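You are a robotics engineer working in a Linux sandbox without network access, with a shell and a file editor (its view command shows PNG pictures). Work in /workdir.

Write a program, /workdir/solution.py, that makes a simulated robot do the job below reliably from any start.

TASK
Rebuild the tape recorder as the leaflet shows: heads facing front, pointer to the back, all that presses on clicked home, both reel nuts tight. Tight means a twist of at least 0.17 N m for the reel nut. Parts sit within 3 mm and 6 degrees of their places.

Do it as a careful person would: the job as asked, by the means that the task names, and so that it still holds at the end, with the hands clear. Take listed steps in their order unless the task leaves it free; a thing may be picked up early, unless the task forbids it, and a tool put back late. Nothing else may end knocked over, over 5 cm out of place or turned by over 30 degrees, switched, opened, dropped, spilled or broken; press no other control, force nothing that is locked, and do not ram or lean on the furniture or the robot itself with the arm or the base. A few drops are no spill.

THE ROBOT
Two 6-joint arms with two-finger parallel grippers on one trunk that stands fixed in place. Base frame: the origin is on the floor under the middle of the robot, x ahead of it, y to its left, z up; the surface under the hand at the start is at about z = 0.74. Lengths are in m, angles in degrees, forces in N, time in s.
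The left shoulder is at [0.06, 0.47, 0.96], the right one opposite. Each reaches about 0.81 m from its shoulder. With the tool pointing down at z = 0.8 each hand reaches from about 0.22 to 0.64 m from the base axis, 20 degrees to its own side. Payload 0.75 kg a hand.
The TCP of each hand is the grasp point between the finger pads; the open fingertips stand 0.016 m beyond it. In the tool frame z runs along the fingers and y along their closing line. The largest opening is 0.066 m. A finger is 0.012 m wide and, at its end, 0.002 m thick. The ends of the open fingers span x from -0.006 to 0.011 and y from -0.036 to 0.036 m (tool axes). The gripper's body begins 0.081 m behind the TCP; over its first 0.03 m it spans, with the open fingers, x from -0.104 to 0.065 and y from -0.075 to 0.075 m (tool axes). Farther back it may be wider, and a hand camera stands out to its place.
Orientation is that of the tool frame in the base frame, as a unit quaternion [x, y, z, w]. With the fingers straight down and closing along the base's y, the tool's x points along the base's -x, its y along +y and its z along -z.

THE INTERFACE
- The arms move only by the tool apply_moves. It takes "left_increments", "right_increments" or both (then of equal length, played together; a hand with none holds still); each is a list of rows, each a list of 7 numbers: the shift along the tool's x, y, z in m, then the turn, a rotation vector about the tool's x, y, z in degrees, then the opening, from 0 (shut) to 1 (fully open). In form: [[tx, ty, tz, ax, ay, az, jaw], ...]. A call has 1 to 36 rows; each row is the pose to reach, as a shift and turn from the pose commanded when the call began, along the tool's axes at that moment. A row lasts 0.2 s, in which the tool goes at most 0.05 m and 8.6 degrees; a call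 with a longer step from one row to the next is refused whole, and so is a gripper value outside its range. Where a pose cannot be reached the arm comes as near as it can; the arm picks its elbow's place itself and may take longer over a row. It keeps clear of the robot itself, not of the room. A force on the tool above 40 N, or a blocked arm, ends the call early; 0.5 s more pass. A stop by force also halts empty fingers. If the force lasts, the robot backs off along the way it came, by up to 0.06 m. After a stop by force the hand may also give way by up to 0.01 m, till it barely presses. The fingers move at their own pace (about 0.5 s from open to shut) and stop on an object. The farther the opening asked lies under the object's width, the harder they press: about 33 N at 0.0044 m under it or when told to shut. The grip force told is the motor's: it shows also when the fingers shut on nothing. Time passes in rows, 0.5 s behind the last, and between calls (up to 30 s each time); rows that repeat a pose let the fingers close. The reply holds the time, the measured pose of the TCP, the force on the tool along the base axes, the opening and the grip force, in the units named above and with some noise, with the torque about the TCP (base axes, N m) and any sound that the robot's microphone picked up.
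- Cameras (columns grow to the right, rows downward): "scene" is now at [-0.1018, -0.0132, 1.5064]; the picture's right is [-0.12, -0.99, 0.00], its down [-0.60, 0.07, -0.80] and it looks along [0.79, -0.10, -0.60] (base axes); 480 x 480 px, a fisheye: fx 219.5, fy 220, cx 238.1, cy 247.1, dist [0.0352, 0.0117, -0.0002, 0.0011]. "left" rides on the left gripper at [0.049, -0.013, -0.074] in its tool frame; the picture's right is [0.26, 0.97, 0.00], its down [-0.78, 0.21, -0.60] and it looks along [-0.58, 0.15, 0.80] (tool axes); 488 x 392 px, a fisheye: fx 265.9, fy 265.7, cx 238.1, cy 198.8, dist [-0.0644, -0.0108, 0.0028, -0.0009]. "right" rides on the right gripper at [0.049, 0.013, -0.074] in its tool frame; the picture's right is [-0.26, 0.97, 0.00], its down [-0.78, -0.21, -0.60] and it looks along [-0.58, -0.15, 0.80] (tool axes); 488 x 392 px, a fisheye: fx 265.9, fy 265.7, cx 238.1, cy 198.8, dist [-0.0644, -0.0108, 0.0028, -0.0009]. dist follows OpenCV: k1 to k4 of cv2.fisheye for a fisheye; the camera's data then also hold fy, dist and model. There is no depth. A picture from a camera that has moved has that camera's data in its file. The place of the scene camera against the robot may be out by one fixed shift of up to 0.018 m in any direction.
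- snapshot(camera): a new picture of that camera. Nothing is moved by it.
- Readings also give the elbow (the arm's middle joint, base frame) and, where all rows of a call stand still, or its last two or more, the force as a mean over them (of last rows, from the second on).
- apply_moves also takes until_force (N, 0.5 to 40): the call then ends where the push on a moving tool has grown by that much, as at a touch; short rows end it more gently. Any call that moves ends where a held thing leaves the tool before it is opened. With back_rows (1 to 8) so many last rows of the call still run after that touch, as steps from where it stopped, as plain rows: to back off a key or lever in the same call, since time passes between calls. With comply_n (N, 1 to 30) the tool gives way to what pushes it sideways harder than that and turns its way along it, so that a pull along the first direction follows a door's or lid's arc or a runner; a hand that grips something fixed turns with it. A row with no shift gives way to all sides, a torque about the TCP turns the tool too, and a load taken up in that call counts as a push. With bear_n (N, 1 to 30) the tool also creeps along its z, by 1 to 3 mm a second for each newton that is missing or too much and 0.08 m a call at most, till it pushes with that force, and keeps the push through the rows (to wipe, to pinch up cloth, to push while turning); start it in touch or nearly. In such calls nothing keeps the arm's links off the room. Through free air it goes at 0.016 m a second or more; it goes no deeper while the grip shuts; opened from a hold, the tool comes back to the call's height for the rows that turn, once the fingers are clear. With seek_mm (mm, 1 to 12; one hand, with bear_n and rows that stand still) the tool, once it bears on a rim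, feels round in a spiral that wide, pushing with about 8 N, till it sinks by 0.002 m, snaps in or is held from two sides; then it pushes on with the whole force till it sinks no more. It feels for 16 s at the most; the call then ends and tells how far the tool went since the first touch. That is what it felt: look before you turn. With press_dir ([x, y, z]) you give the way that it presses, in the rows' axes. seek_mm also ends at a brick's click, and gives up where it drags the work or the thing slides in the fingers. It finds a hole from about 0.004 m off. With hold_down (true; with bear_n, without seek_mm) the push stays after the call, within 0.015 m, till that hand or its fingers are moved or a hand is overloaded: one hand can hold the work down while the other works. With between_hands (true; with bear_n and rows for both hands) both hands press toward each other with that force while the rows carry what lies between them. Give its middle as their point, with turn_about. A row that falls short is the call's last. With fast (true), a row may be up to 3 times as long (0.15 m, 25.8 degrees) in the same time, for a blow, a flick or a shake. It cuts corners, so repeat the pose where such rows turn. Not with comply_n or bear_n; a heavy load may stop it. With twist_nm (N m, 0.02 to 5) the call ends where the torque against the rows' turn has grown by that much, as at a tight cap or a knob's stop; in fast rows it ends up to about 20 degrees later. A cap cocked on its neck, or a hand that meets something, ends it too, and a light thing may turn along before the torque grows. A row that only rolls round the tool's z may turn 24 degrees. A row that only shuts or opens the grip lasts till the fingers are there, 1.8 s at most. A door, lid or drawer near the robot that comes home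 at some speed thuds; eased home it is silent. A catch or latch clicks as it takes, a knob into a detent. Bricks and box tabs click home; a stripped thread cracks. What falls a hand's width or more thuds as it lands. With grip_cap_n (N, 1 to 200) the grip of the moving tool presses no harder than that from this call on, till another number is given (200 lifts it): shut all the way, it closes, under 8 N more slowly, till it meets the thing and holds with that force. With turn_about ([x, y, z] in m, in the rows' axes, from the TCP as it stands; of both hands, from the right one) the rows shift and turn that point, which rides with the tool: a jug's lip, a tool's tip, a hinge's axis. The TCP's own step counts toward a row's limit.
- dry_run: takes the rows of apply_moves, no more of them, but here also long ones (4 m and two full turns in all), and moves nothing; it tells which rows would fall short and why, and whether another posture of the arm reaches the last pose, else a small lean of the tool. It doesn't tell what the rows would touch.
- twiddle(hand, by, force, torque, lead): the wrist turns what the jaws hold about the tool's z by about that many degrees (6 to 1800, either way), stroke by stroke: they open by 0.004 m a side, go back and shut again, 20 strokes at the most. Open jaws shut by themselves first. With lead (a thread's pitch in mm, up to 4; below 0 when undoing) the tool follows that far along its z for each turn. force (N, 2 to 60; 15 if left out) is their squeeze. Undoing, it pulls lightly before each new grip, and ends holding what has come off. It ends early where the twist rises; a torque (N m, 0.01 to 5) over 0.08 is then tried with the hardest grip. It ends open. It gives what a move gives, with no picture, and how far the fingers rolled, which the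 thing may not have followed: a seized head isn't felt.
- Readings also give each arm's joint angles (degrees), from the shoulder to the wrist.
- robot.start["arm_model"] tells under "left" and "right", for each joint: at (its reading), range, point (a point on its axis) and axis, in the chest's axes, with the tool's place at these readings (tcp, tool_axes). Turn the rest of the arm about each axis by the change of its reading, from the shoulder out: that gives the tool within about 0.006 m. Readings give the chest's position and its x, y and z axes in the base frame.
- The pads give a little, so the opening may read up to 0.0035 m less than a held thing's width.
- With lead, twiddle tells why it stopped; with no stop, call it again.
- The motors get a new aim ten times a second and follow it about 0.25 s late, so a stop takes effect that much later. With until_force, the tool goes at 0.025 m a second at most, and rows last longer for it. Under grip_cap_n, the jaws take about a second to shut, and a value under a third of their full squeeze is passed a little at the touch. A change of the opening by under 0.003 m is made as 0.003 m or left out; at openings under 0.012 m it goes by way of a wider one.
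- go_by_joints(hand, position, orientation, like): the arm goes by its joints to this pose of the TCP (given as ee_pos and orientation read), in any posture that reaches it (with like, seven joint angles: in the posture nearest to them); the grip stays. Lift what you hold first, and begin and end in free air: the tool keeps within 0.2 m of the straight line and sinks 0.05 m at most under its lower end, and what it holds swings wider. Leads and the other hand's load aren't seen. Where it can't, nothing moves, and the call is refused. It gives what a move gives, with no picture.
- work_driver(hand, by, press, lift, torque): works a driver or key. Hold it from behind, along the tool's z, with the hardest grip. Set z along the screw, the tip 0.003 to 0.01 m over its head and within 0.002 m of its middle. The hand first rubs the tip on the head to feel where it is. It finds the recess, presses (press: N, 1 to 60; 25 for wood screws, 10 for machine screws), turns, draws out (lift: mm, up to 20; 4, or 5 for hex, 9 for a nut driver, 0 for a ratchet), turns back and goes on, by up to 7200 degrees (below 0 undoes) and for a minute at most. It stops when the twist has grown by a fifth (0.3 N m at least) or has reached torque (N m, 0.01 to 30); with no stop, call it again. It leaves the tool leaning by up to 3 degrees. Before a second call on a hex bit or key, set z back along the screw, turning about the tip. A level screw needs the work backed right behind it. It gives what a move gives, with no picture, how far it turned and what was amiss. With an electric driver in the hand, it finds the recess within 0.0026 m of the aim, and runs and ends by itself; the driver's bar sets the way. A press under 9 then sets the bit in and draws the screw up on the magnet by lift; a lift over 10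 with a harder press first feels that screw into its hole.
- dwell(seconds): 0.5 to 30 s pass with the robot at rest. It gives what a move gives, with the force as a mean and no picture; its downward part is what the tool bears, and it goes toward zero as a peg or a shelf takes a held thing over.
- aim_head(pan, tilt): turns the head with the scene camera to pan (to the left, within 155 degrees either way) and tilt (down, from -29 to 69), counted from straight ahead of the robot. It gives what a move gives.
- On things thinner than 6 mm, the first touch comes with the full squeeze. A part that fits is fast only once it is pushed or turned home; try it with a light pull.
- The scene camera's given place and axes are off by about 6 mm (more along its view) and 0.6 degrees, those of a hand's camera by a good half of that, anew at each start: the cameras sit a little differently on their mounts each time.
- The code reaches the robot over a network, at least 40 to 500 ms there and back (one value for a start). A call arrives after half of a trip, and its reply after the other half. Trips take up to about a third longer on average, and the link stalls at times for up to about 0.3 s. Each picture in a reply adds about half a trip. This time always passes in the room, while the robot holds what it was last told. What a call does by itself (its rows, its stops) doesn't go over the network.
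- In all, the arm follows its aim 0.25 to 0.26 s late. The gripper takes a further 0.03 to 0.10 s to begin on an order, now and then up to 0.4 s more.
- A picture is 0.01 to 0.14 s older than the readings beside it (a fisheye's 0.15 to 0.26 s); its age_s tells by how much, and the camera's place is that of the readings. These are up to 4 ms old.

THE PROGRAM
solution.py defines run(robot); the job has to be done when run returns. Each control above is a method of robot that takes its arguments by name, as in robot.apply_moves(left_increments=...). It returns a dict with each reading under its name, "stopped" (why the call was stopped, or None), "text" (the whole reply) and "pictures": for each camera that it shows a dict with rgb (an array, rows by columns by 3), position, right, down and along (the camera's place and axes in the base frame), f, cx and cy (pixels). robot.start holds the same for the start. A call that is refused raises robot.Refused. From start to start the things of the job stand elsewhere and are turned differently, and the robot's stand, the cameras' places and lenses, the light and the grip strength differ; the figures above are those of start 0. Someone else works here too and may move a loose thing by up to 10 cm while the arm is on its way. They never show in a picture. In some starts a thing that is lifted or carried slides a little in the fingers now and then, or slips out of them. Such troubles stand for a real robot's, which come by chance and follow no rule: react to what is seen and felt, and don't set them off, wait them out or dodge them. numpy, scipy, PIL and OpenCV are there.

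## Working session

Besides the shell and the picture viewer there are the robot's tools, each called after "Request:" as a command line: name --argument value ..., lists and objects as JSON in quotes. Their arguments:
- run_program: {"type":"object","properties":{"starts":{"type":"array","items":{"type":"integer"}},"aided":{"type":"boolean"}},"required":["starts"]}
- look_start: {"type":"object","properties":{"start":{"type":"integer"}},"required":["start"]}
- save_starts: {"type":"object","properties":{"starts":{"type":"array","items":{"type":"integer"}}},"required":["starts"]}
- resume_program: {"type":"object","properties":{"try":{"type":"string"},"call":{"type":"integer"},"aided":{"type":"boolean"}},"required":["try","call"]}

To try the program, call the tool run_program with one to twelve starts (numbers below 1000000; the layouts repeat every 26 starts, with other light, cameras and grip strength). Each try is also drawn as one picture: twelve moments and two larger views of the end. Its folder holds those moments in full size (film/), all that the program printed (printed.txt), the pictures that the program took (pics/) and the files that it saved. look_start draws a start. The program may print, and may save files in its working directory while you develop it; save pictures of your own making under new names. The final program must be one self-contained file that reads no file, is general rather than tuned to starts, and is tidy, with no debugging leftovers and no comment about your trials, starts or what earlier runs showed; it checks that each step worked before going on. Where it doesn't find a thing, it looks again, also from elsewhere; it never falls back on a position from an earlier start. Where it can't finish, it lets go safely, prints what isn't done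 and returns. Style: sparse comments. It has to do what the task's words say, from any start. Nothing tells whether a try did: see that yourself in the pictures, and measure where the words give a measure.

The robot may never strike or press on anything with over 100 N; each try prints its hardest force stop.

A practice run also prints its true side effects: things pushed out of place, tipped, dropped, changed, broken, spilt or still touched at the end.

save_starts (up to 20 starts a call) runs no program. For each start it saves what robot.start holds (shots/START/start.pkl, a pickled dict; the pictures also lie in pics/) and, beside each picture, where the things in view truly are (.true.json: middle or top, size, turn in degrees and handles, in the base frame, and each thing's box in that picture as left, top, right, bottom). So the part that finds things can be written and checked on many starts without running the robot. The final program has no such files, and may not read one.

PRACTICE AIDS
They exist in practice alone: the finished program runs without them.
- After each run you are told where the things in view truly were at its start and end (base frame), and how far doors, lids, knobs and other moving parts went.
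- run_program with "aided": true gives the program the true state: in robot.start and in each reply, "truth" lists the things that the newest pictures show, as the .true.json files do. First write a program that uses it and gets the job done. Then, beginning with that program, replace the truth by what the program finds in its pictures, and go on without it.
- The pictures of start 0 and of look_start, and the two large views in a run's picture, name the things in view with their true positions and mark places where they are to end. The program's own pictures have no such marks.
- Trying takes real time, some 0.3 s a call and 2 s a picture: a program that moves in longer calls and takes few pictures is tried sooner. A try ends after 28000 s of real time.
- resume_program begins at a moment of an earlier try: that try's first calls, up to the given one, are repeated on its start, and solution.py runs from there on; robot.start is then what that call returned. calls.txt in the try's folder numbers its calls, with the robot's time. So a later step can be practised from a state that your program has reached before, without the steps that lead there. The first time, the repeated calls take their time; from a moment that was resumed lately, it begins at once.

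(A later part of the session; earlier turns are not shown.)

```bash
cd /workdir; cat src/arm.py src/locate.py src/plan.py
```

```text
# ---------------------------------------------------------------- arms

UPPER_ARM, ELBOW_KINK, FOREARM, HAND = np.hypot(0.3, 0.06), np.arctan2(0.06, 0.3), 0.3, 0.1997
STIFFNESS = np.array([60, 170, 230, 25, 50, 20.0])
JOINT_LOW = np.array([-170, -95, 30, -168, 16, -168]) * DEG
JOINT_HIGH = np.array([170, 66, 160, 168, 120, 168]) * DEG


def about_z(a):
    return np.array([[np.cos(a), -np.sin(a), 0], [np.sin(a), np.cos(a), 0], [0, 0, 1]])


def about_y(a):
    return np.array([[np.cos(a), 0, np.sin(a)], [0, 1, 0], [-np.sin(a), 0, np.cos(a)]])


def slopes_of(function, x):
    """How the pose function(x) is nudged by each entry of x."""
    T = function(x)
    return np.stack([gap(T, function(x + 1e-5 * e)) for e in np.eye(len(x))], 1) * 1e5


class Arm:
    """One arm: its readings, its calibration against the bench and the slack of its joints."""

    def __init__(self, robot, name, bench):
        self.robot, self.name, self.side = robot, name, 1 if name == 'left' else -1
        self.shoulder = np.array(robot.start['arm_model'][name]['point'][1]) + robot.start['chest position']
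        self.base = inv(bench)
        # Six joint offsets, then a nudge of the whole arm about its shoulder.
        self.errors = np.zeros(12)
        self.doubt = np.diag(np.r_[np.array([1.5, 1.5, 1.5, 4, 4, 4]) * DEG, np.array([20, 20, 8]) * MM,
                                   np.array([0.3, 0.3, 1.5]) * DEG] ** 2)
        self.drift = np.zeros(6)
        self.jaw, self.width, self.sounds, self.parked = 1.0, 0.0, [], False
        self.read(robot.start)
        self.forget_aim(0.4)
        self.told_mount = inv(self.chain(self.q)) @ View(robot.start['pictures'][name]).T
        self.mount = self.told_mount.copy()

    def chain(self, q, links=False):
        """The tool in the base frame, as the motors tell it."""
        swing = about_z(-self.side * q[0])
        elbow = self.shoulder + swing @ about_y(q[1] + ELBOW_KINK)[:, 2] * UPPER_ARM
        fore = swing @ about_y(q[1] + q[2])
        wrist = elbow + fore[:, 2] * FOREARM
        R = fore @ about_z(-self.side * q[3]) @ about_y(q[4]) @ about_z(-self.side * q[5])
        return (elbow, wrist) if links else pose(wrist + R[:, 2] * HAND, R)

    def stand(self, errors):
        return self.base @ nudged(pose(self.shoulder), errors[6:]) @ pose(-self.shoulder)

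    def place(self, q, errors=None):
        """The tool on the bench at joint readings q."""
        errors = self.errors if errors is None else errors
        return self.stand(errors) @ self.chain(q + errors[:6])

    @property
    def tool(self):
        return nudged(self.place(self.q), self.drift)

    def joints(self, tools):
        """Joint readings that put the tool at these poses; nan where they are out of reach."""
        return wrap(self.unchain(inv(self.stand(self.errors)) @ np.asarray(tools)) - self.errors[:6])

    def unchain(self, T):
        R = T[..., :3, :3]
        d = T[..., :3, 3] - R[..., 2] * HAND - self.shoulder
        heading, flat = np.arctan2(d[..., 1], d[..., 0]), np.hypot(d[..., 0], d[..., 1])
        c = ((d * d).sum(-1) - UPPER_ARM ** 2 - FOREARM ** 2) / (2 * UPPER_ARM * FOREARM)
        bend = np.arccos(np.where(np.abs(c) < 1, c, np.nan))
        lift = np.arctan2(flat, d[..., 2]) - np.arctan2(FOREARM * np.sin(bend), UPPER_ARM + FOREARM * np.cos(bend))
        ch, sh, cp, sp = np.cos(heading), np.sin(heading), np.cos(lift + bend), np.sin(lift + bend)
        M = np.stack([np.stack([ch * cp, sh * cp, -sp], -1), np.stack([-sh, ch, 0 * ch], -1),
                      np.stack([ch * sp, sh * sp, cp], -1)], -2) @ R
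        return np.stack([-self.side * heading, lift - ELBOW_KINK, bend + ELBOW_KINK,
                      -self.side * np.arctan2(M[..., 1, 2], M[..., 0, 2]), np.arccos(np.clip(M[..., 2, 2], -1, 1)),
                      -self.side * np.arctan2(M[..., 2, 1], -M[..., 2, 0])], -1)

    def reaches(self, tools, beyond=0.0):
        q = self.joints(tools)
        return ((q > JOINT_LOW - beyond * np.array([0.4, 1, 1, 0.6, 0.6, 0.6])) & (q < JOINT_HIGH + beyond * 0.4)).all(-1)

    def match(self, q, T):
        """Sharpen the rounded joint readings q with the finer tool reading T."""
        J = slopes_of(self.chain, q) * np.repeat([1 / 0.05 / MM, 1 / 0.04 / DEG], 3)[:, None]
        miss = gap(self.chain(q), T) * np.repeat([1 / 0.05 / MM, 1 / 0.04 / DEG], 3)
        return q + np.linalg.solve(J.T @ J + np.eye(6) / (0.3 * DEG) ** 2, J.T @ miss)

    def read(self, reply):
        n = self.name
        T = pose(reply[n + '_ee_pos'], Rotation.from_quat(reply[n + '_orientation']).as_matrix())
        self.q = self.match(np.array(reply[n + '_joint angles'])[[0, 1, 3, 4, 5, 6]] * DEG, T)
        self.opening, self.squeeze = reply[n + '_opening'], reply[n + '_gripper_force']
        self.force = self.base[:3, :3] @ reply.get(n + '_mean force', reply[n + '_wrist_force'])
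        self.torque = self.base[:3, :3] @ reply[n + '_torque']
        self.reply = reply
        self.sounds += [reply['heard']] if reply.get('heard') else []

    def sag(self, q):
        """What the command must add to joint angles q to hold the arm's weight."""
        out = about_z(-self.side * q[0])[:, 0]
        upper, fore, hand = np.diff([self.shoulder, *self.chain(q, True), self.chain(q)[:3, 3]], axis=0) @ out
        return np.array([0, -3.1 * (upper + fore + 0.45 * hand), -1.75 * (fore + 0.45 * hand), 0, -0.8 * hand, 0]) * DEG

    def command(self, q, lead=0, push=np.zeros(3)):
        """The pose to command so that the joints slide to q the way of `lead` and the tool pushes with a force."""
        sag = self.sag(q)
        slack = np.array([0.25, 0.2 - 0.35 * sag[1] / DEG, 0.4, 0.12, 0.08, 0.28]) * DEG
        give = slopes_of(self.chain, q)[:3].T @ (push @ self.base[:3, :3]) / STIFFNESS if push.any() else 0
        return self.chain(q + sag + lead * slack + give)

    def forget_aim(self, doubt=0.5):
        """The commanded pose isn't told: guess it from the pose."""
        self.aim, self.aim_doubt = self.command(self.q), np.full(6, (doubt * DEG) ** 2)

    def send(self, aims, jaws, **options):
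        """Command these tool poses (base frame); steps that are too long are divided."""
        path, last = [], self.aim
        for T, jaw in zip(aims, jaws):
            d = gap(last, T)
            n = int(max(np.linalg.norm(d[:3]) / 0.047, np.linalg.norm(d[3:]) / (8.2 * DEG))) + 1
            path += [(nudged(last, d * (i + 1) / n), jaw) for i in range(n)]
            last = T
        for i in range(0, len(path), 36):
            steps = [(inv(self.aim) @ T, jaw) for T, jaw in path[i:i + 36]]
            rows = [[*S[:3, 3], *(turn_vector(S[:3, :3]) / DEG), jaw] for S, jaw in steps]
            self.read(self.robot.apply_moves(**{self.name + '_increments': np.round(rows, 6).tolist()}, **options))
            self.aim, self.jaw = path[i:i + 36][-1]
            cut = self.reply['stopped'] or 'out of reach' in self.reply['text'] or 'bear_n' in options
            if cut:
                self.forget_aim()
            if self.opening < 0.7 * self.width:
                self.width = 0.0
                raise Trouble('the part slipped out of the fingers')
            if cut:
                return False
        return True

    def grip(self, opening, **options):
        if opening:
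            self.width = 0.0
        self.send([self.aim], [min(opening / JAW, 1.0)], **options)

    def follow(self, path, jaw=None, rest=1, free=True, push=np.zeros(3), **options):
        """Go through these joint readings, leading each joint by its slack."""
        aims, mark, lead = [], self.q.copy(), np.zeros(6)
        for q in path:
            moves = np.abs(q - mark) > 0.08 * DEG
            lead, mark = np.where(moves, np.sign(q - mark), lead), np.where(moves, q, mark)
            aims.append(self.command(q, lead, push))
        aims += aims[-1:] * rest
        before = self.q
        done = self.send(aims, [self.jaw if jaw is None else jaw] * len(aims), **options)
        if done and free:
            miss = path[-1] - self.q
            self.aim_doubt += (0.03 * DEG + 0.004 * np.abs(self.q - before).max()) ** 2
            gain = np.where((lead != 0) | (np.abs(miss) > 0.3 * DEG), self.aim_doubt / (self.aim_doubt + (0.18 * DEG) ** 2), 0)
            self.aim_doubt = self.aim_doubt * (1 - gain) + (gain * np.maximum(np.abs(miss) - 0.35 * DEG, 0) / 2) ** 2
            self.aim = nudged(self.aim, -slopes_of(self.chain, self.q) @ (gain * miss))
        return done

    def line(self, T, step=0.025):
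        """Joint readings along the straight way to T, slowing down toward its end."""
        start = self.tool
        d = gap(start, T)
        n = int(max(np.linalg.norm(d[:3]) / step, np.linalg.norm(d[3:]) / (7 * DEG))) + 1
        parts = np.arange(1, n + 1) / n
        if np.linalg.norm(d[:3]) / n > 0.008:
            parts = np.r_[parts[:-1], 1 - 0.3 / n, 1]
        return self.joints([nudged(nudged(start, d * p), -self.drift) for p in parts])

    def go(self, T, step=0.025, **options):
        path = self.line(T, step)
        if np.isnan(path).any():
            raise Trouble('%s hand cannot reach' % self.name)
        return self.follow(path, **options)

    def settle(self, T, tolerance, tries=4, **options):
        for _ in range(tries):
            if np.linalg.norm(gap(T, self.tool)[:3]) < tolerance:
                break
            self.go(T, **options)

    def picture(self):
        view = View(self.robot.snapshot(camera=self.name)['pictures'][self.name])
        self.q = self.match(self.q, view.T @ inv(self.told_mount))
        return self.placed(view)

    def placed(self, view):
        view.T = self.tool @ self.mount
        view.riders = [(solids, inv(self.mount) @ T) for solids, T in fingers(self.opening)]
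        return view

    def find_mount(self, view):
        """The camera sits a little differently each time: find its place from the fingers' outline."""
        view.T = self.mount
        for reach, widths in ((30, (18, 12)), (20, (10, 7)), (12, (6, 4)), (6, (3, 2)), (4, (1.5, 1))):
            edges = Edges(view, fingers(self.opening), [], reach)
            d, _ = best_nudge([edges], view.T[:3, 3], spring(3, 0.25), -gap(view.T, self.told_mount), widths)
            view.T = nudged(view.T, -d)
        self.mount = view.T

    def expected(self):
        """The camera's pose by the joints, its slopes by the calibration and how sure it is."""
        def camera(errors):
            return self.place(self.q, errors) @ self.mount
        J = slopes_of(camera, self.errors)
        return camera(self.errors), J, J @ self.doubt @ J.T + np.linalg.inv(spring(0.9, 0.22))

    def learn(self, camera, gained):
        """Take in a camera pose fitted under the expected one; `gained` is the picture's share of the stiffness."""
        guess, J, spread = self.expected()
        gain = self.doubt @ J.T @ np.linalg.inv(spread)
        self.errors = self.errors + gain @ gap(guess, camera)
        self.doubt = self.doubt - gain @ (spread - np.linalg.inv(np.linalg.inv(spread) + gained)) @ gain.T
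        self.doubt += np.diag(np.r_[np.full(6, 0.01 * DEG), np.full(3, 0.05 * MM), np.zeros(3)] ** 2)
        self.drift = gap(self.place(self.q), camera @ inv(self.mount))


class Trouble(Exception):
    """A step did not work as planned."""


# ---------------------------------------------------------------- finding the bench

def mat_colour(rgb):
    """From 0 to 1: how much a colour is that of the teal mat."""
    r, g, b = np.moveaxis(rgb + 12, -1, 0)
    return np.clip((np.minimum(g, b * 1.12) / r - 1.12) / 0.2, 0, 1)


def mat_samples(eye, hiders=()):
    """Points in and round the mat, with +1 where the eye should see the mat and -1 where not."""
    x, y = np.meshgrid(np.arange(-0.25, 0.2, 0.012), np.arange(-0.45, 0.45, 0.012))
    points = np.c_[x.ravel(), y.ravel(), np.zeros(x.size)]
    rays = unit(points - eye)
    on_mat = cast(eye, rays, [(BENCH, np.eye(4))])[2] == TEAL
    free = cast(eye, rays, list(hiders))[3] < 0
    return points[free], np.where(on_mat, 1.0, -1.0)[free]


def mat_agreement(view, teal, points, signs, cameras):
    scores = []
    for T in cameras:
        uv = view.project(points, T)
        seen = view.inside(uv)
        u, v = uv[seen].round().astype(int).T
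        scores.append(teal[v, u] @ signs[seen])
    return np.array(scores)


def find_bench(view):
    """The bench frame in the base frame, roughly, from the scene camera."""
    teal = cv2.GaussianBlur(mat_colour(view.image), (0, 0), 1.5) - 0.3
    best = np.array([0.5, 0.0, 0.0])
    for span, n in (((0.2, 0.3, 0.0), (11, 15, 1)), ((0.04, 0.04, 0.3), (5, 5, 9)), ((0.02, 0.02, 0.06), (7, 7, 7))):
        grid = np.stack(np.meshgrid(*[np.linspace(-s, s, k) for s, k in zip(span, n)]), -1).reshape(-1, 3) + best
        frames = [pose([x, y, 0.751], about_z(a)) for x, y, a in np.vstack([best, grid])]
        points, signs = mat_samples((inv(frames[0]) @ view.T)[:3, 3])
        best = grid[mat_agreement(view, teal, points, signs, [inv(F) @ view.T for F in frames[1:]]).argmax()]
    return pose([*best[:2], 0.751], about_z(best[2]))


def rough_camera(view):
    """Turn a camera that is several degrees off until the mat lies where it should."""
    h, w = view.image.shape[:2]
    uv = np.stack(np.meshgrid(np.arange(0, w, 4), np.arange(0, h, 4)), -1)
    free = cast(view.T[:3, 3], view.rays(uv.reshape(-1, 2)), view.carried())[3].reshape(uv.shape[:2]) < 0
    teal = cv2.GaussianBlur(mat_colour(view.image) - 0.4, (0, 0), 2) * cv2.resize(free.astype(np.float32), (w, h))
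    points, signs = mat_samples(view.T[:3, 3])
    for span in (7.5, 2.5):
        steps = np.linspace(-span, span, 7) * DEG
        turns = np.stack(np.meshgrid(steps, steps, steps), -1).reshape(-1, 3)
        cameras = [nudged(view.T, np.r_[0, 0, 0, t]) for t in turns]
        view.T = cameras[mat_agreement(view, teal, points, signs, cameras).argmax()]


def fit_camera(view, guess, spread, known, others, reach):
    """Move the camera until the bench and the known parts lie on the picture. Gives the stiffness and the support."""
    stiffness = np.linalg.inv(spread)
    while True:
        edges = Edges(view, [(BENCH, np.eye(4))] + known, others + view.carried(), reach)
        d, H = best_nudge([edges], view.T[:3, 3], stiffness, -gap(view.T, guess), reach * np.array([0.5, 0.35, 0.25]))
        edges.offset = edges.offset - (edges.slopes(view.T[:3, 3]) @ d)[:, None]
        view.T = nudged(view.T, -d)
        if reach <= 4:
            view.edges = edges
            return H - stiffness, edges.support() / max(edges.weight.sum(), 20)
        reach = max(4, int(reach * 0.55))


def locate(arm, view, known=(), others=()):
    """Fix the camera's place from the picture and let the arm learn from it."""
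    guess, _, spread = arm.expected()
    unsure = np.sqrt(np.trace(spread[3:, 3:])) * view.f[0]
    before = view.T
    for wide in (unsure > 8, True):
        view.T = before
        if wide:
            rough_camera(view)
        reach = 24 if wide else int(np.clip(3 * unsure, 7, 24))
        gained, support = fit_camera(view, guess, spread, list(known), list(others), reach)
        if support > 0.5:
            arm.learn(view.T, gained)
            return support
    view.T = before
    return 0.0


# ---------------------------------------------------------------- room for the hand

PAD = np.array([4.3, 0, 13.5]) * MM
DOWN = np.diag([-1.0, 1, -1])


def facing(heading, lean=0.0):
    """Tool axes: fingers down, leaning forward along the heading, the camera behind them."""
    return about_z(heading) @ about_y(-lean) @ DOWN


def hull_points(a, b, step):
    """Points on the skin between two rectangles (z, x0, x1, y0, y1), in mm."""
    points = []
    for t in np.linspace(0, 1, int(abs(a[0] - b[0]) / step) + 2):
        z, x0, x1, y0, y1 = np.array(a) + (np.array(b) - a) * t
        x, y = np.meshgrid(np.linspace(x0, x1, int((x1 - x0) / step) + 2), np.linspace(y0, y1, int((y1 - y0) / step) + 2))
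        skin = np.ones(x.shape, bool)
        skin[1:-1, 1:-1] = t == 0
        points.append(np.c_[x[skin], y[skin], np.full(skin.sum(), z)])
    return np.vstack(points) * MM


TIP_POINTS = hull_points((16, -0.6, 9.2, 0, 1.7), (0, -6.5, 12.3, 1.6, 8.8), 3.5)
SHANK_POINTS = np.vstack([hull_points((-4, -8, 13, 2, 10.6), (-38, -20.3, 19.7, 5.4, 25.7), 6),
                          hull_points((-40, -21, 28, 6, 27), (-70, -28, 28, 7, 28), 9)])
BODY_POINTS = np.vstack([hull_points((-70, 43, 65, -26, 26), (-92, 43, 65, -26, 26), 9),
                         hull_points((-75, -26, 20, -75, 75), (-102, -26, 20, -75, 75), 12),
                         hull_points((-97, -105, -30, -23, 23), (-135, -105, -30, -23, 23), 12),
                         hull_points((-135, -40, 40, -35, 35), (-230, -40, 40, -35, 35), 24)])


def both_sides(points, opening):
    points = points + [0, opening / 2, 0]
    return np.vstack([points, points * [1, -1, 1]])


class Relief:
    """The height of all that stands on the table, per millimetre, widened by three margins."""

    corner, size = np.array([-0.42, -0.64]), (800, 1280)

    def __init__(self, placed):
        z = np.full(self.size, TABLE * MM, np.float32)
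        for p in sorted((apply(T, s.points) for solids, T in placed for s in solids), key=lambda p: p[:, 2].max()):
            cells = ((p[:, :2] - self.corner) / MM).round().astype(np.int32)[:, ::-1]
            cv2.fillConvexPoly(z, cv2.convexHull(np.ascontiguousarray(cells)), float(p[:, 2].max()))
        self.maps = [cv2.dilate(z, cv2.getStructuringElement(cv2.MORPH_ELLIPSE, (k, k))) for k in (3, 9)]
        self.maps.append(cv2.dilate(z, np.ones((25, 25), np.uint8)))

    def height(self, points, margin):
        i = np.clip(((points[..., :2] - self.corner) / MM + 0.5).astype(int), 0, np.array(self.size) - 1)
        return self.maps[margin][i[..., 0], i[..., 1]]

    def room(self, tools, points, margin):
        """For each tool pose, the least height of these tool points over the relief."""
        p = points @ np.swapaxes(tools[..., :3, :3], -1, -2) + tools[..., None, :3, 3]
        return (p[..., 2] - self.height(p, margin)).min(-1)


def posture_cost(arm, tools):
    """What it costs the arm to stand at these poses; infinite where it can't, or can't rise from them."""
    q = arm.joints(tools)
    above = tools.copy()
    above[..., 2, 3] += 0.045
    free = np.minimum(q - JOINT_LOW, JOINT_HIGH - q) / DEG
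    cost = (np.clip(1 - free / [15, 15, 16, 15, 15, 15], 0, 1) ** 2).sum(-1) + 0.1 * (q[..., 3] ** 2 + 0.3 * q[..., 5] ** 2)
    return np.where((free > 0).all(-1) & arm.reaches(above), cost, np.inf)


def room_cost(relief, tools, opening):
    """What it costs to have the hand at these poses for lack of room; infinite where it would hit something."""
    tips, shanks = both_sides(TIP_POINTS, opening), both_sides(SHANK_POINTS, opening)
    cost = np.where(relief.room(tools, tips, 0) > -0.0003, 0.0, np.inf)
    for points, margin, least, ample in ((shanks, 0, 0.001, 0.001), (BODY_POINTS, 1, 0.004, 0.015),
                                         (np.vstack([tips, shanks]), 1, -1, 0), (BODY_POINTS, 2, -1, 0.008)):
        live = np.isfinite(cost)
        room = relief.room(tools[live], points, margin)
        cost[live] += np.where(room < least, np.inf, 0.6 * np.clip((ample - room) / 0.008, 0, 1))
    return cost


def paced(path, tools, step):
    """Joint readings at even steps along a path, easing in and out."""
    length = np.maximum(np.linalg.norm(np.diff(tools[:, :3, 3], axis=0), axis=1) / step,
                        np.abs(np.diff(path, axis=0)).max(1) / (6.5 * DEG))
    s = np.r_[0, np.cumsum(length + 1e-6)]
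    speed = np.minimum(1, 0.35 * np.minimum(np.arange(1, int(s[-1]) + 5), np.arange(int(s[-1]) + 4, 0, -1)))
    at = np.cumsum(speed) * s[-1] / speed.sum()
    return np.stack([np.interp(at, s, path[:, j]) for j in range(6)], 1)


def route(arm, goal, relief, outline, step, margin=0.014):
    """Joint readings to the goal: straight up, over all that is in the way, and straight down."""
    def rise(T):
        lift = np.clip(margin - relief.room(T, outline, 2), 0, 0.12)
        tools = np.array([shifted(T, Z * h) for h in np.linspace(0, lift, int(lift / 0.005) + 1)])
        return arm.joints(tools[:max(1, np.cumprod(arm.reaches(tools, 8 * DEG)).sum())])
    up, down = rise(arm.place(arm.q)), rise(nudged(goal, -arm.drift))
    if np.isnan(down).any():
        raise Trouble('the %s hand cannot reach its goal' % arm.name)
    up[0] = arm.q
    n = int(np.abs(down[-1] - up[-1]).max() / DEG) + 2
    cruise = np.linspace(up[-1], down[-1], n)
    for _ in range(40):
        low = relief.room(np.array([arm.place(q) for q in cruise]), outline, 2) < margin - 0.004
        if not low.any():
            break
        cruise[:, 1] -= ndimage.uniform_filter1d(ndimage.maximum_filter1d(low * 1.0, 5), 5) * 0.7 * DEG
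    path = np.vstack([up, cruise, down[::-1]])
    return paced(path, np.array([arm.place(q) for q in path]), step)
```

```bash
cd /workdir; cat src/detect.py
```

```text
# ---------------------------------------------------------------- finding the parts

def tones(rgb):
    r, g, b = np.moveaxis(np.log(rgb + 10), -1, 0)
    return np.stack([(r + g + b) / 3, r - g, b - (r + g) / 2], -1).astype(np.float32)


# A coat is a paint on a level, a sloping or an upright face.
TONES = (tones(PAINTS[:, None, :3]) - np.outer([0, 0.35, 0.68], X)).reshape(-1, 3).astype(np.float32)
SPREADS = (PAINTS[:, None, [3, 4, 4]] + np.outer([0, 0.4, 1], [0.06, 0.07, 0.04])).reshape(-1, 3).astype(np.float32)
GROUND = (3 * TEAL, 3 * STONE, 3 * CREAM)
STRANGE = 0.5


def coats(eye, rays, placed):
    depth, steep, paint, owner = (a.reshape(rays.shape[:2]) for a in cast(eye, rays.reshape(-1, 3), placed))
    return depth, 3 * paint + np.digitize(steep, (0.2, 0.65)), owner


def surprise(miss, spread):
    return np.minimum(0.5 * ((miss / spread) ** 2).sum(-1) + np.log(spread).sum(-1), STRANGE)


def smooth_ground(tone, inside):
    """The tone of a plain surface without what lies on it."""
    small, inside = tone[::3, ::3], inside[::3, ::3]
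    guess = np.median(small[inside], 0) + 0 * small
    for width, spread in ((16, (0.3, 0.07, 0.07)), (8, (0.22, 0.06, 0.05)), (4, (0.15, 0.05, 0.04)), (3, (0.1, 0.04, 0.03))):
        w = (inside * np.exp(-(((small - guess) / spread) ** 2).sum(-1) ** 2 / 8)).astype(np.float32)
        total = cv2.GaussianBlur(w, (0, 0), width)[..., None]
        guess = (cv2.GaussianBlur(small * w[..., None], (0, 0), width) + 0.02 * guess) / (total + 0.02)
    return cv2.resize(guess.astype(np.float32), None, fx=3, fy=3)[:tone.shape[0], :tone.shape[1]]


def square(n):
    return np.ones((n, n), np.uint8)


class Sight:
    """A located view, compared pixel by pixel with the bare bench."""

    def __init__(self, view, others):
        self.view, self.eye = view, view.T[:3, 3]
        h, w = view.image.shape[:2]
        uv = np.stack(np.meshgrid(np.arange(w), np.arange(h)), -1)
        self.rays = view.rays(uv).astype(np.float32)
        depth, coat, owner = coats(self.eye, self.rays, [(BENCH, np.eye(4))] + others + view.carried())
        self.depth = depth.astype(np.float32)
        self.known = cv2.erode(((owner == 0) & view.inside(uv, 4)).astype(np.uint8), square(5)) > 0
        self.tone = tones(view.image)
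        self.sure = (1 - np.clip((view.image.max(-1, keepdims=True) - 232) / 16, 0, 1) * [0.3, 0.7, 0.7]).astype(np.float32)
        plain = self.known & np.isin(coat, GROUND)
        self.tone -= np.median((self.tone - TONES[coat])[plain], 0) if plain.any() else 0
        mean, spread = TONES[coat], SPREADS[coat]
        grain = ndimage.gaussian_gradient_magnitude(self.tone[..., 0], 0.8)
        rough = np.zeros((h, w), np.float32)
        for k in GROUND:
            inside = self.known & (coat == k)
            if inside[::3, ::3].sum() > 30:
                mean[inside], spread[inside] = smooth_ground(self.tone, inside)[inside], (0.08, 0.035, 0.03)
                core = cv2.erode(inside.astype(np.uint8), square(9)) > 0
                rough[core] = np.clip(grain[core] / (0.008 + 1.2 * np.median(grain[inside])) - 1.5, 0, 4)
        share = cv2.GaussianBlur(plain[::3, ::3].astype(np.float32), (0, 0), 4) + 0.01
        light = cv2.GaussianBlur((plain * (mean - TONES[coat])[..., 0])[::3, ::3], (0, 0), 4) / share
        light = 0.8 * cv2.resize(light, None, fx=3, fy=3)[:h, :w]
        self.tone[..., 0] -= light
        mean[..., 0] -= light * plain
        rim = cv2.dilate((coat // 3 == WOOD).astype(np.uint8), square(7)) | cv2.morphologyEx(
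            (coat == 3 * TEAL).astype(np.uint8), cv2.MORPH_GRADIENT, square(5)) & cv2.dilate((coat == 3 * STONE).astype(np.uint8), square(5))
        spread = cv2.dilate(spread, square(3))
        miss = np.minimum(self.tone - cv2.erode(mean, square(5)), 0) + np.maximum(self.tone - cv2.dilate(mean, square(5)), 0)
        miss[..., 0] *= np.where(miss[..., 0] < 0, np.clip(spread[..., 0] / 0.3, 0.55, 1), 1)
        self.bare = np.minimum(surprise(miss, spread) + rough, STRANGE)
        self.bare[rim > 0] = np.minimum(self.bare, surprise(self.tone - TONES[3 * WOOD + 1], SPREADS[3 * WOOD + 1]))[rim > 0]
        self.odd = self.known & (np.isin(coat, GROUND) | (coat // 3 == WHITE)) & (self.bare > np.where(plain, -4, -1))

    def window(self, p, radius):
        """The rows and columns round a point."""
        u, v = self.view.project(p)
        r = 1.15 * radius / np.linalg.norm(p - self.eye) * self.view.f[0] + 1
        return np.s_[max(0, int(v - r)):max(0, int(v + r + 2)), max(0, int(u - r)):max(0, int(u + r + 2))]

    def coat(self, kind, T, window, hidden=True):
        """The coat that a part would show at each pixel, below 0 where none."""
        depth, coat, _ = coats(self.eye, self.rays[window], [(SHAPES[kind], T)])
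        return np.where(depth < self.depth[window] + 0.002, coat, -1) if hidden else coat

    def gain(self, coat, window, light=0.0, trust=1.0):
        """How much better than the bare bench these coats explain each pixel."""
        miss = (self.tone[window] - TONES[coat] - X * light) * self.sure[window]
        g = self.bare[window] - surprise(miss, SPREADS[coat] * [trust, 1, 1])
        return np.where(self.known[window] & (coat >= 0), np.maximum(g, -5), 0).astype(np.float32)

    def worth(self, kind, T):
        """The evidence for a part, summed over its square millimetres."""
        middle = apply(T, MIDDLES[kind])
        window = self.window(middle, RADII[kind])
        coat = self.coat(kind, T, window)
        if not (coat >= 0).any():
            return 0.0
        light = np.clip(np.median((self.tone[window] - TONES[coat])[coat >= 0, 0]), -0.45, 0.45)
        return self.gain(coat, window, light, 0.8).sum() * self.pixel(middle) ** 2

    def pixel(self, p):
        return np.linalg.norm(p - self.eye) / self.view.f[0] / MM

    def shows(self, p, radius=0.008):
        """The share of the surroundings of a point that is in plain sight."""
        if not self.view.inside(self.view.project(p), 6):
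            return 0.0
        window = self.window(p, radius)
        return float((self.known[window] & (self.depth[window] > np.linalg.norm(p - self.eye) - 0.03)).mean())

    def explain(self, kind, T):
        """Leave out the pixels of a part that has been found."""
        if self.view.inside(self.view.project(apply(T, MIDDLES[kind])), -60):
            window = self.window(apply(T, MIDDLES[kind]), RADII[kind] + 0.008)
            if self.odd[window].size:
                shown = (coats(self.eye, self.rays[window], [(BULKS[kind], T)])[2] >= 0).astype(np.uint8)
                self.known[window] &= shown == 0
                self.odd[window] &= cv2.dilate(shown, square(9)) == 0

    def seeds(self):
        """The middles and areas (mm2) of the patches that nothing explains."""
        odd = self.odd.astype(np.uint8)
        odd = cv2.morphologyEx(cv2.morphologyEx(odd, cv2.MORPH_CLOSE, square(5)), cv2.MORPH_OPEN, square(5))
        _, labels, stats, middles = cv2.connectedComponentsWithStats(odd)
        found = []
        for k in range(1, len(stats)):
            ray = self.view.rays(middles[k])
            level = self.eye[2] + np.median((self.depth * self.rays[..., 2])[(labels == k) & (self.depth < 2)])
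            p = self.eye + ray * (level + 0.006 - self.eye[2]) / ray[2]
            found.append((p, stats[k, 4] * self.pixel(p) ** 2))
        return found


FLOOR = Relief([(BENCH, np.eye(4))])
HEADS, REELS = ('black head', 'red head', 'blue head'), ('red reel', 'silver reel')
SYMMETRIC = ('pinch roller', 'guide roller')
SPINS = {'knob': (12, 360), 'cover': (12, 180), **dict.fromkeys(HEADS, (12, 360)), **dict.fromkeys(REELS, (4, 120))}


def floor_near(p, radius):
    """The heights of the bench round a point."""
    return FLOOR.height(p + np.vstack([ring(0, 0, r, 0, 12) for r in (0, radius / 2, radius)]), 0)


def outward(p):
    """The heading down from the mat's edge that is nearest to a point, and the distance to that edge."""
    d = np.array([MAT[0] - p[0] / MM, p[0] / MM - MAT[1], MAT[2] - p[1] / MM, p[1] / MM - MAT[3]])
    return (np.pi, 0, -np.pi / 2, np.pi / 2)[d.argmax()], d.max() * MM


def rests(kind, p, level):
    """The ways in which a part may rest near p, each with the play of its tilt in degrees."""
    n, span = SPINS.get(kind, (1, 0))
    spins = [about_z(span * DEG * i / n) for i in range(n)]
    headings = [about_z(a * DEG) for a in range(0, 180 if kind in SYMMETRIC else 360, 30)]
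    if 0 < level < 20:
        return [(R, 5 if kind in HEADS else 0.5) for R in spins] if kind in HEADS + REELS else []
    if kind in HEADS:
        sides = [turn(X * a * np.pi / 2) for a in (1, -1, 2)] + [about_y(a * np.pi / 2) for a in (1, -1)]
        return [(H @ R, 1) for H in headings for R in sides]
    found = [(R, 0.5) for R in spins]
    if kind in ('cap', 'knob', 'nut', 'platform'):
        found.append((about_y(np.pi), 0.5))
    if RADII[kind] < 0.02:
        found += [(H @ about_y(np.pi / 2), 3) for H in headings]
    heading, distance = outward(p)
    if level < 0 and distance < RADII[kind]:
        tilts = (28, 40) if RADII[kind] < 0.02 else (14, 22) if kind == 'platform' else (8, 15)
        found += [(turn(about_z(heading)[:, 1] * a * DEG) @ R, 8) for a in tilts for R in spins[::2]]
    return found


def resting(kind, R, level, eye, ray):
    """The pose on a level that has the part's middle on the ray."""
    low = 0 if kind in HEADS and R[2, 2] > 0.9 else (POINTS[kind] @ R[2]).min()
    if kind == 'knob' and abs(R[2, 2]) < 0.1:
        low += 0.0024
    middle = R @ MIDDLES[kind]
    return pose(eye + ray * (level * MM - low + middle[2] - eye[2]) / ray[2] - middle, R)


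def guesses(sight, seed, kind):
    """Poses of a part near the seed, best first, with their worth and their play."""
    ray, found = unit(seed - sight.eye), []
    for level in (TABLE, 0, RACK, DECK):
        p = sight.eye + ray * (level * MM + 0.006 - sight.eye[2]) / ray[2]
        if np.abs(floor_near(p, 0.016) / MM - level).min() > 1:
            continue
        inner, outer = sight.window(p, RADII[kind] + 0.002), sight.window(p, 1.7 * RADII[kind] + 0.004)
        if sight.odd[outer].sum() * sight.pixel(p) ** 2 < 0.15 * (RADII[kind] / MM) ** 2:
            continue
        corner = np.array([outer[1].start - inner[1].start, outer[0].start - inner[0].start])
        gains = {}
        for R, play in rests(kind, p, level):
            coat, total = sight.coat(kind, resting(kind, R, level, sight.eye, ray), inner, False), 0
            for k in np.unique(coat[coat >= 0]):
                if k not in gains:
                    gains[k] = sight.gain(k, outer)
                total = total + cv2.matchTemplate(gains[k], (coat == k).astype(np.float32), cv2.TM_CCORR)
            if gains and np.ndim(total):
                _, worth, _, shift = cv2.minMaxLoc(total)
                T = resting(kind, R, level, sight.eye, sight.view.rays(sight.view.project(p) + corner + shift))
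                if np.abs(floor_near(apply(T, MIDDLES[kind]), 0.004 + (play > 4) * RADII[kind]) / MM - level).min() < 1:
                    found.append((worth * sight.pixel(p) ** 2, T, play))
    return sorted(found, key=lambda g: -g[0])


def fit_part(views, kind, T, stiffness, others, reach=7):
    """The pose that lays a part's edges on the pictures, and those edges."""
    centred = pose(MIDDLES[kind])
    home = T = T @ centred
    while True:
        edges = [Edges(v, [(SHAPES[kind], T @ inv(centred))], others + v.carried(), reach, 2.0) for v in views]
        d, _ = best_nudge(edges, T[:3, 3], stiffness, gap(T, home), reach * np.array([0.5, 0.35, 0.25]))
        for e in edges:
            e.offset = e.offset - (e.slopes(T[:3, 3]) @ d)[:, None]
        T = nudged(T, d)
        if reach <= 3:
            return T @ inv(centred), edges
        reach = max(3, int(reach * 0.65))


def weigh(sights, kind, T, play):
    """Fit a guess to all the sights; gives its evidence and its pose."""
    stiffness = spring((3, 3, 0.2 + 0.2 * play), (play, play, 10))
    views = [s.view for s in sights]
    if RADII[kind] > 0.04:
        T, _ = fit_part(views, kind, T, stiffness / 4, [(BENCH, np.eye(4))], 18)
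    T, edges = fit_part(views, kind, T, stiffness, [(BENCH, np.eye(4))])
    lines = [(e.support(0.8) - 0.45 * e.weight.sum()) * 3 * s.pixel(T[:3, 3]) for e, s in zip(edges, sights)]
    return np.mean([s.worth(kind, T) for s in sights]) + LINE_WORTH * np.mean(lines), T


LINE_WORTH = 15


def identify(sights, seed, kinds):
    """For each kind that may lie at the seed, its best poses with their evidence."""
    rough = {kind: guesses(sights[0], seed, kind) for kind in kinds}
    top = max([g[0][0] for g in rough.values() if g], default=0)
    found = []
    for kind, options in rough.items():
        tried = []
        for worth, T, play in options:
            if worth < max(0.7 * top - 500, 0.8 * options[0][0] - 200, -200) or len(tried) > 5:
                break
            if kind in HEADS + REELS + ('cover',) or sum(angle(T[:3, 2], a) < 0.2 for a in tried) < 1 + (kind == 'knob'):
                tried.append(T[:3, 2])
                found.append((*weigh(sights, kind, T, play), kind))
    return sorted(found, key=lambda f: -f[0])


def best_sights(sights, p, n=3):
    """The sights that show a point best, from different directions."""
    merit = np.array([s.shows(p) ** 2 / s.pixel(p) ** 2 for s in sights])
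    rays, chosen = unit(p - np.array([s.eye for s in sights])), []
    while len(chosen) < n and merit.max() > (0.3 if chosen else 0.1):
        chosen.append(sights[merit.argmax()])
        merit = merit * (1 - np.exp(-((rays - rays[merit.argmax()]) ** 2).sum(1) / 0.05))
    return chosen


class Part:
    """A loose thing: what it may be, and what it is taken for."""

    def __init__(self, options):
        self.options, self.inspected = options, False
        self.evidence, self.T, self.kind = options[0]

    @property
    def tilt(self):
        return angle(self.T[:3, 2], Z)

    @property
    def lead(self):
        """By what share its evidence beats that of any other kind or way of lying."""
        def differs(T, kind):
            alike = np.diag(self.T[:3, :3].T @ T[:3, :3])
            return kind != self.kind or (abs(alike[2]) if kind in SYMMETRIC else alike[2]) < 0.93 or (kind in HEADS and alike[0] < 0.9)
        return 1 - max([w for w, T, kind in self.options if differs(T, kind)], default=0) / self.evidence

    @property
    def middle(self):
        return apply(self.T, MIDDLES[self.kind])

    @property
    def placed(self):
        return SHAPES[self.kind], self.T


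def overlap(a, b):
    """Whether the middle of one part lies within the other."""
    def within(part, p):
        p = apply(inv(part.T), p)
        return any((s.normals[:-2] @ p < s.offsets[:-2] + 0.004).all() and abs(p[2] - s.middle[2]) < 0.02 for s in BULKS[part.kind])
    return within(a, b.middle) or within(b, a.middle)


def find_parts(sights, kinds, known=(), hints=()):
    """All parts of these kinds that the sights show beside the known ones; the hints are tried first."""
    for sight in sights:
        for part in known:
            sight.explain(part.kind, part.T)
    found, tried, hints, seeds = [], [], list(hints), None
    while True:
        if not hints and seeds is None:
            seeds = sorted(((area ** 0.3 / s.pixel(p) * s.shows(p), *p) for s in sights for p, area in s.seeds()
                            if area > 45 and s.pixel(p) < 1.4 and p[0] < 0.26), reverse=True)
        fresh = hints or [np.array(p) for merit, *p in seeds if merit > 1 and all(np.linalg.norm(p - q) > 0.012 for q in tried)]
        if not fresh:
            return found
        p = fresh.pop(0)
        chosen = best_sights(sights, p)
        options = identify(chosen, p, kinds) if chosen else []
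        if options and np.linalg.norm(Part(options).middle - p) > 0.006:
            options = sorted(options + identify(chosen, Part(options).middle, [options[0][2]]), key=lambda o: -o[0])
        if options and options[0][0] > 250 and not any(overlap(Part(options), other) for other in [*known, *found]):
            found.append(Part(options))
            seeds = None
            for s in sights:
                s.explain(found[-1].kind, found[-1].T)
        else:
            tried.append(p)


def sort_out(parts, wanted):
    """Share the wanted kinds out among the parts; gives those that got one."""
    worth = np.array([[max([w for w, _, k in part.options if k == kind], default=0) / part.options[0][0] ** 0.5
                       for kind in wanted] for part in parts]).reshape(len(parts), len(wanted))
    chosen = []
    for i, j in zip(*optimize.linear_sum_assignment(-np.maximum(worth, 0))):
        if worth[i, j] > 5:
            parts[i].evidence, parts[i].T, parts[i].kind = next(o for o in parts[i].options if o[2] == wanted[j])
            chosen.append(parts[i])
    return chosen


def find_leaflet(views):
    """The pose of the leaflet, by its bright border against what lies behind."""
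    t = np.linspace(0.03, 0.97, 32)[:, None]
    rim = np.vstack([a + (b - a) * t for a, b in zip(SHEET, np.roll(SHEET, -1, 0))])
    inward = np.repeat(unit(np.roll(SHEET, -2, 0) - np.roll(SHEET, -1, 0)), len(t), 0)
    maps = []
    for view in views:
        h, w = view.image.shape[:2]
        uv = np.stack(np.meshgrid(np.arange(0, w, 4), np.arange(0, h, 4)), -1)
        depth, _, owner = coats(view.T[:3, 3], view.rays(uv), [(BENCH[:2], np.eye(4))] + view.carried())
        hidden = cv2.resize(cv2.dilate((owner >= 0).astype(np.uint8), square(3)), (w, h)) > 0
        maps.append(np.where(hidden, np.nan, cv2.GaussianBlur(tones(view.image)[..., 0], (0, 0), 1)))
    best = np.array([0.24, 0, 0])
    for span, n, width in (((0.08, 0.08, 0.32), (17, 17, 17), 0.008), ((0.01, 0.01, 0.04), (9, 9, 9), 0.004)):
        grid = np.stack(np.meshgrid(*[np.linspace(-s, s, k) for s, k in zip(span, n)]), -1).reshape(-1, 3) + best
        frames = np.array([pose([x, y, TABLE * MM], about_z(a)) for x, y, a in grid])
        points = np.stack([rim + inward * width, rim - inward * width]) @ np.swapaxes(frames[:, None, :3, :3], -1, -2)
        score = 0
        for view, light in zip(views, maps):
            uv = view.project(points + frames[:, None, None, :3, 3])
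            seen = view.inside(uv)
            u, v = np.moveaxis((uv * seen[..., None]).round().astype(int), -1, 0)
            value = np.where(seen, light[v, u], np.nan)
            score = score + np.nansum(np.clip(value[:, 0] - value[:, 1], -0.15, 0.2), 1)
        best = grid[score.argmax()]
    return frames[score.argmax()]
```

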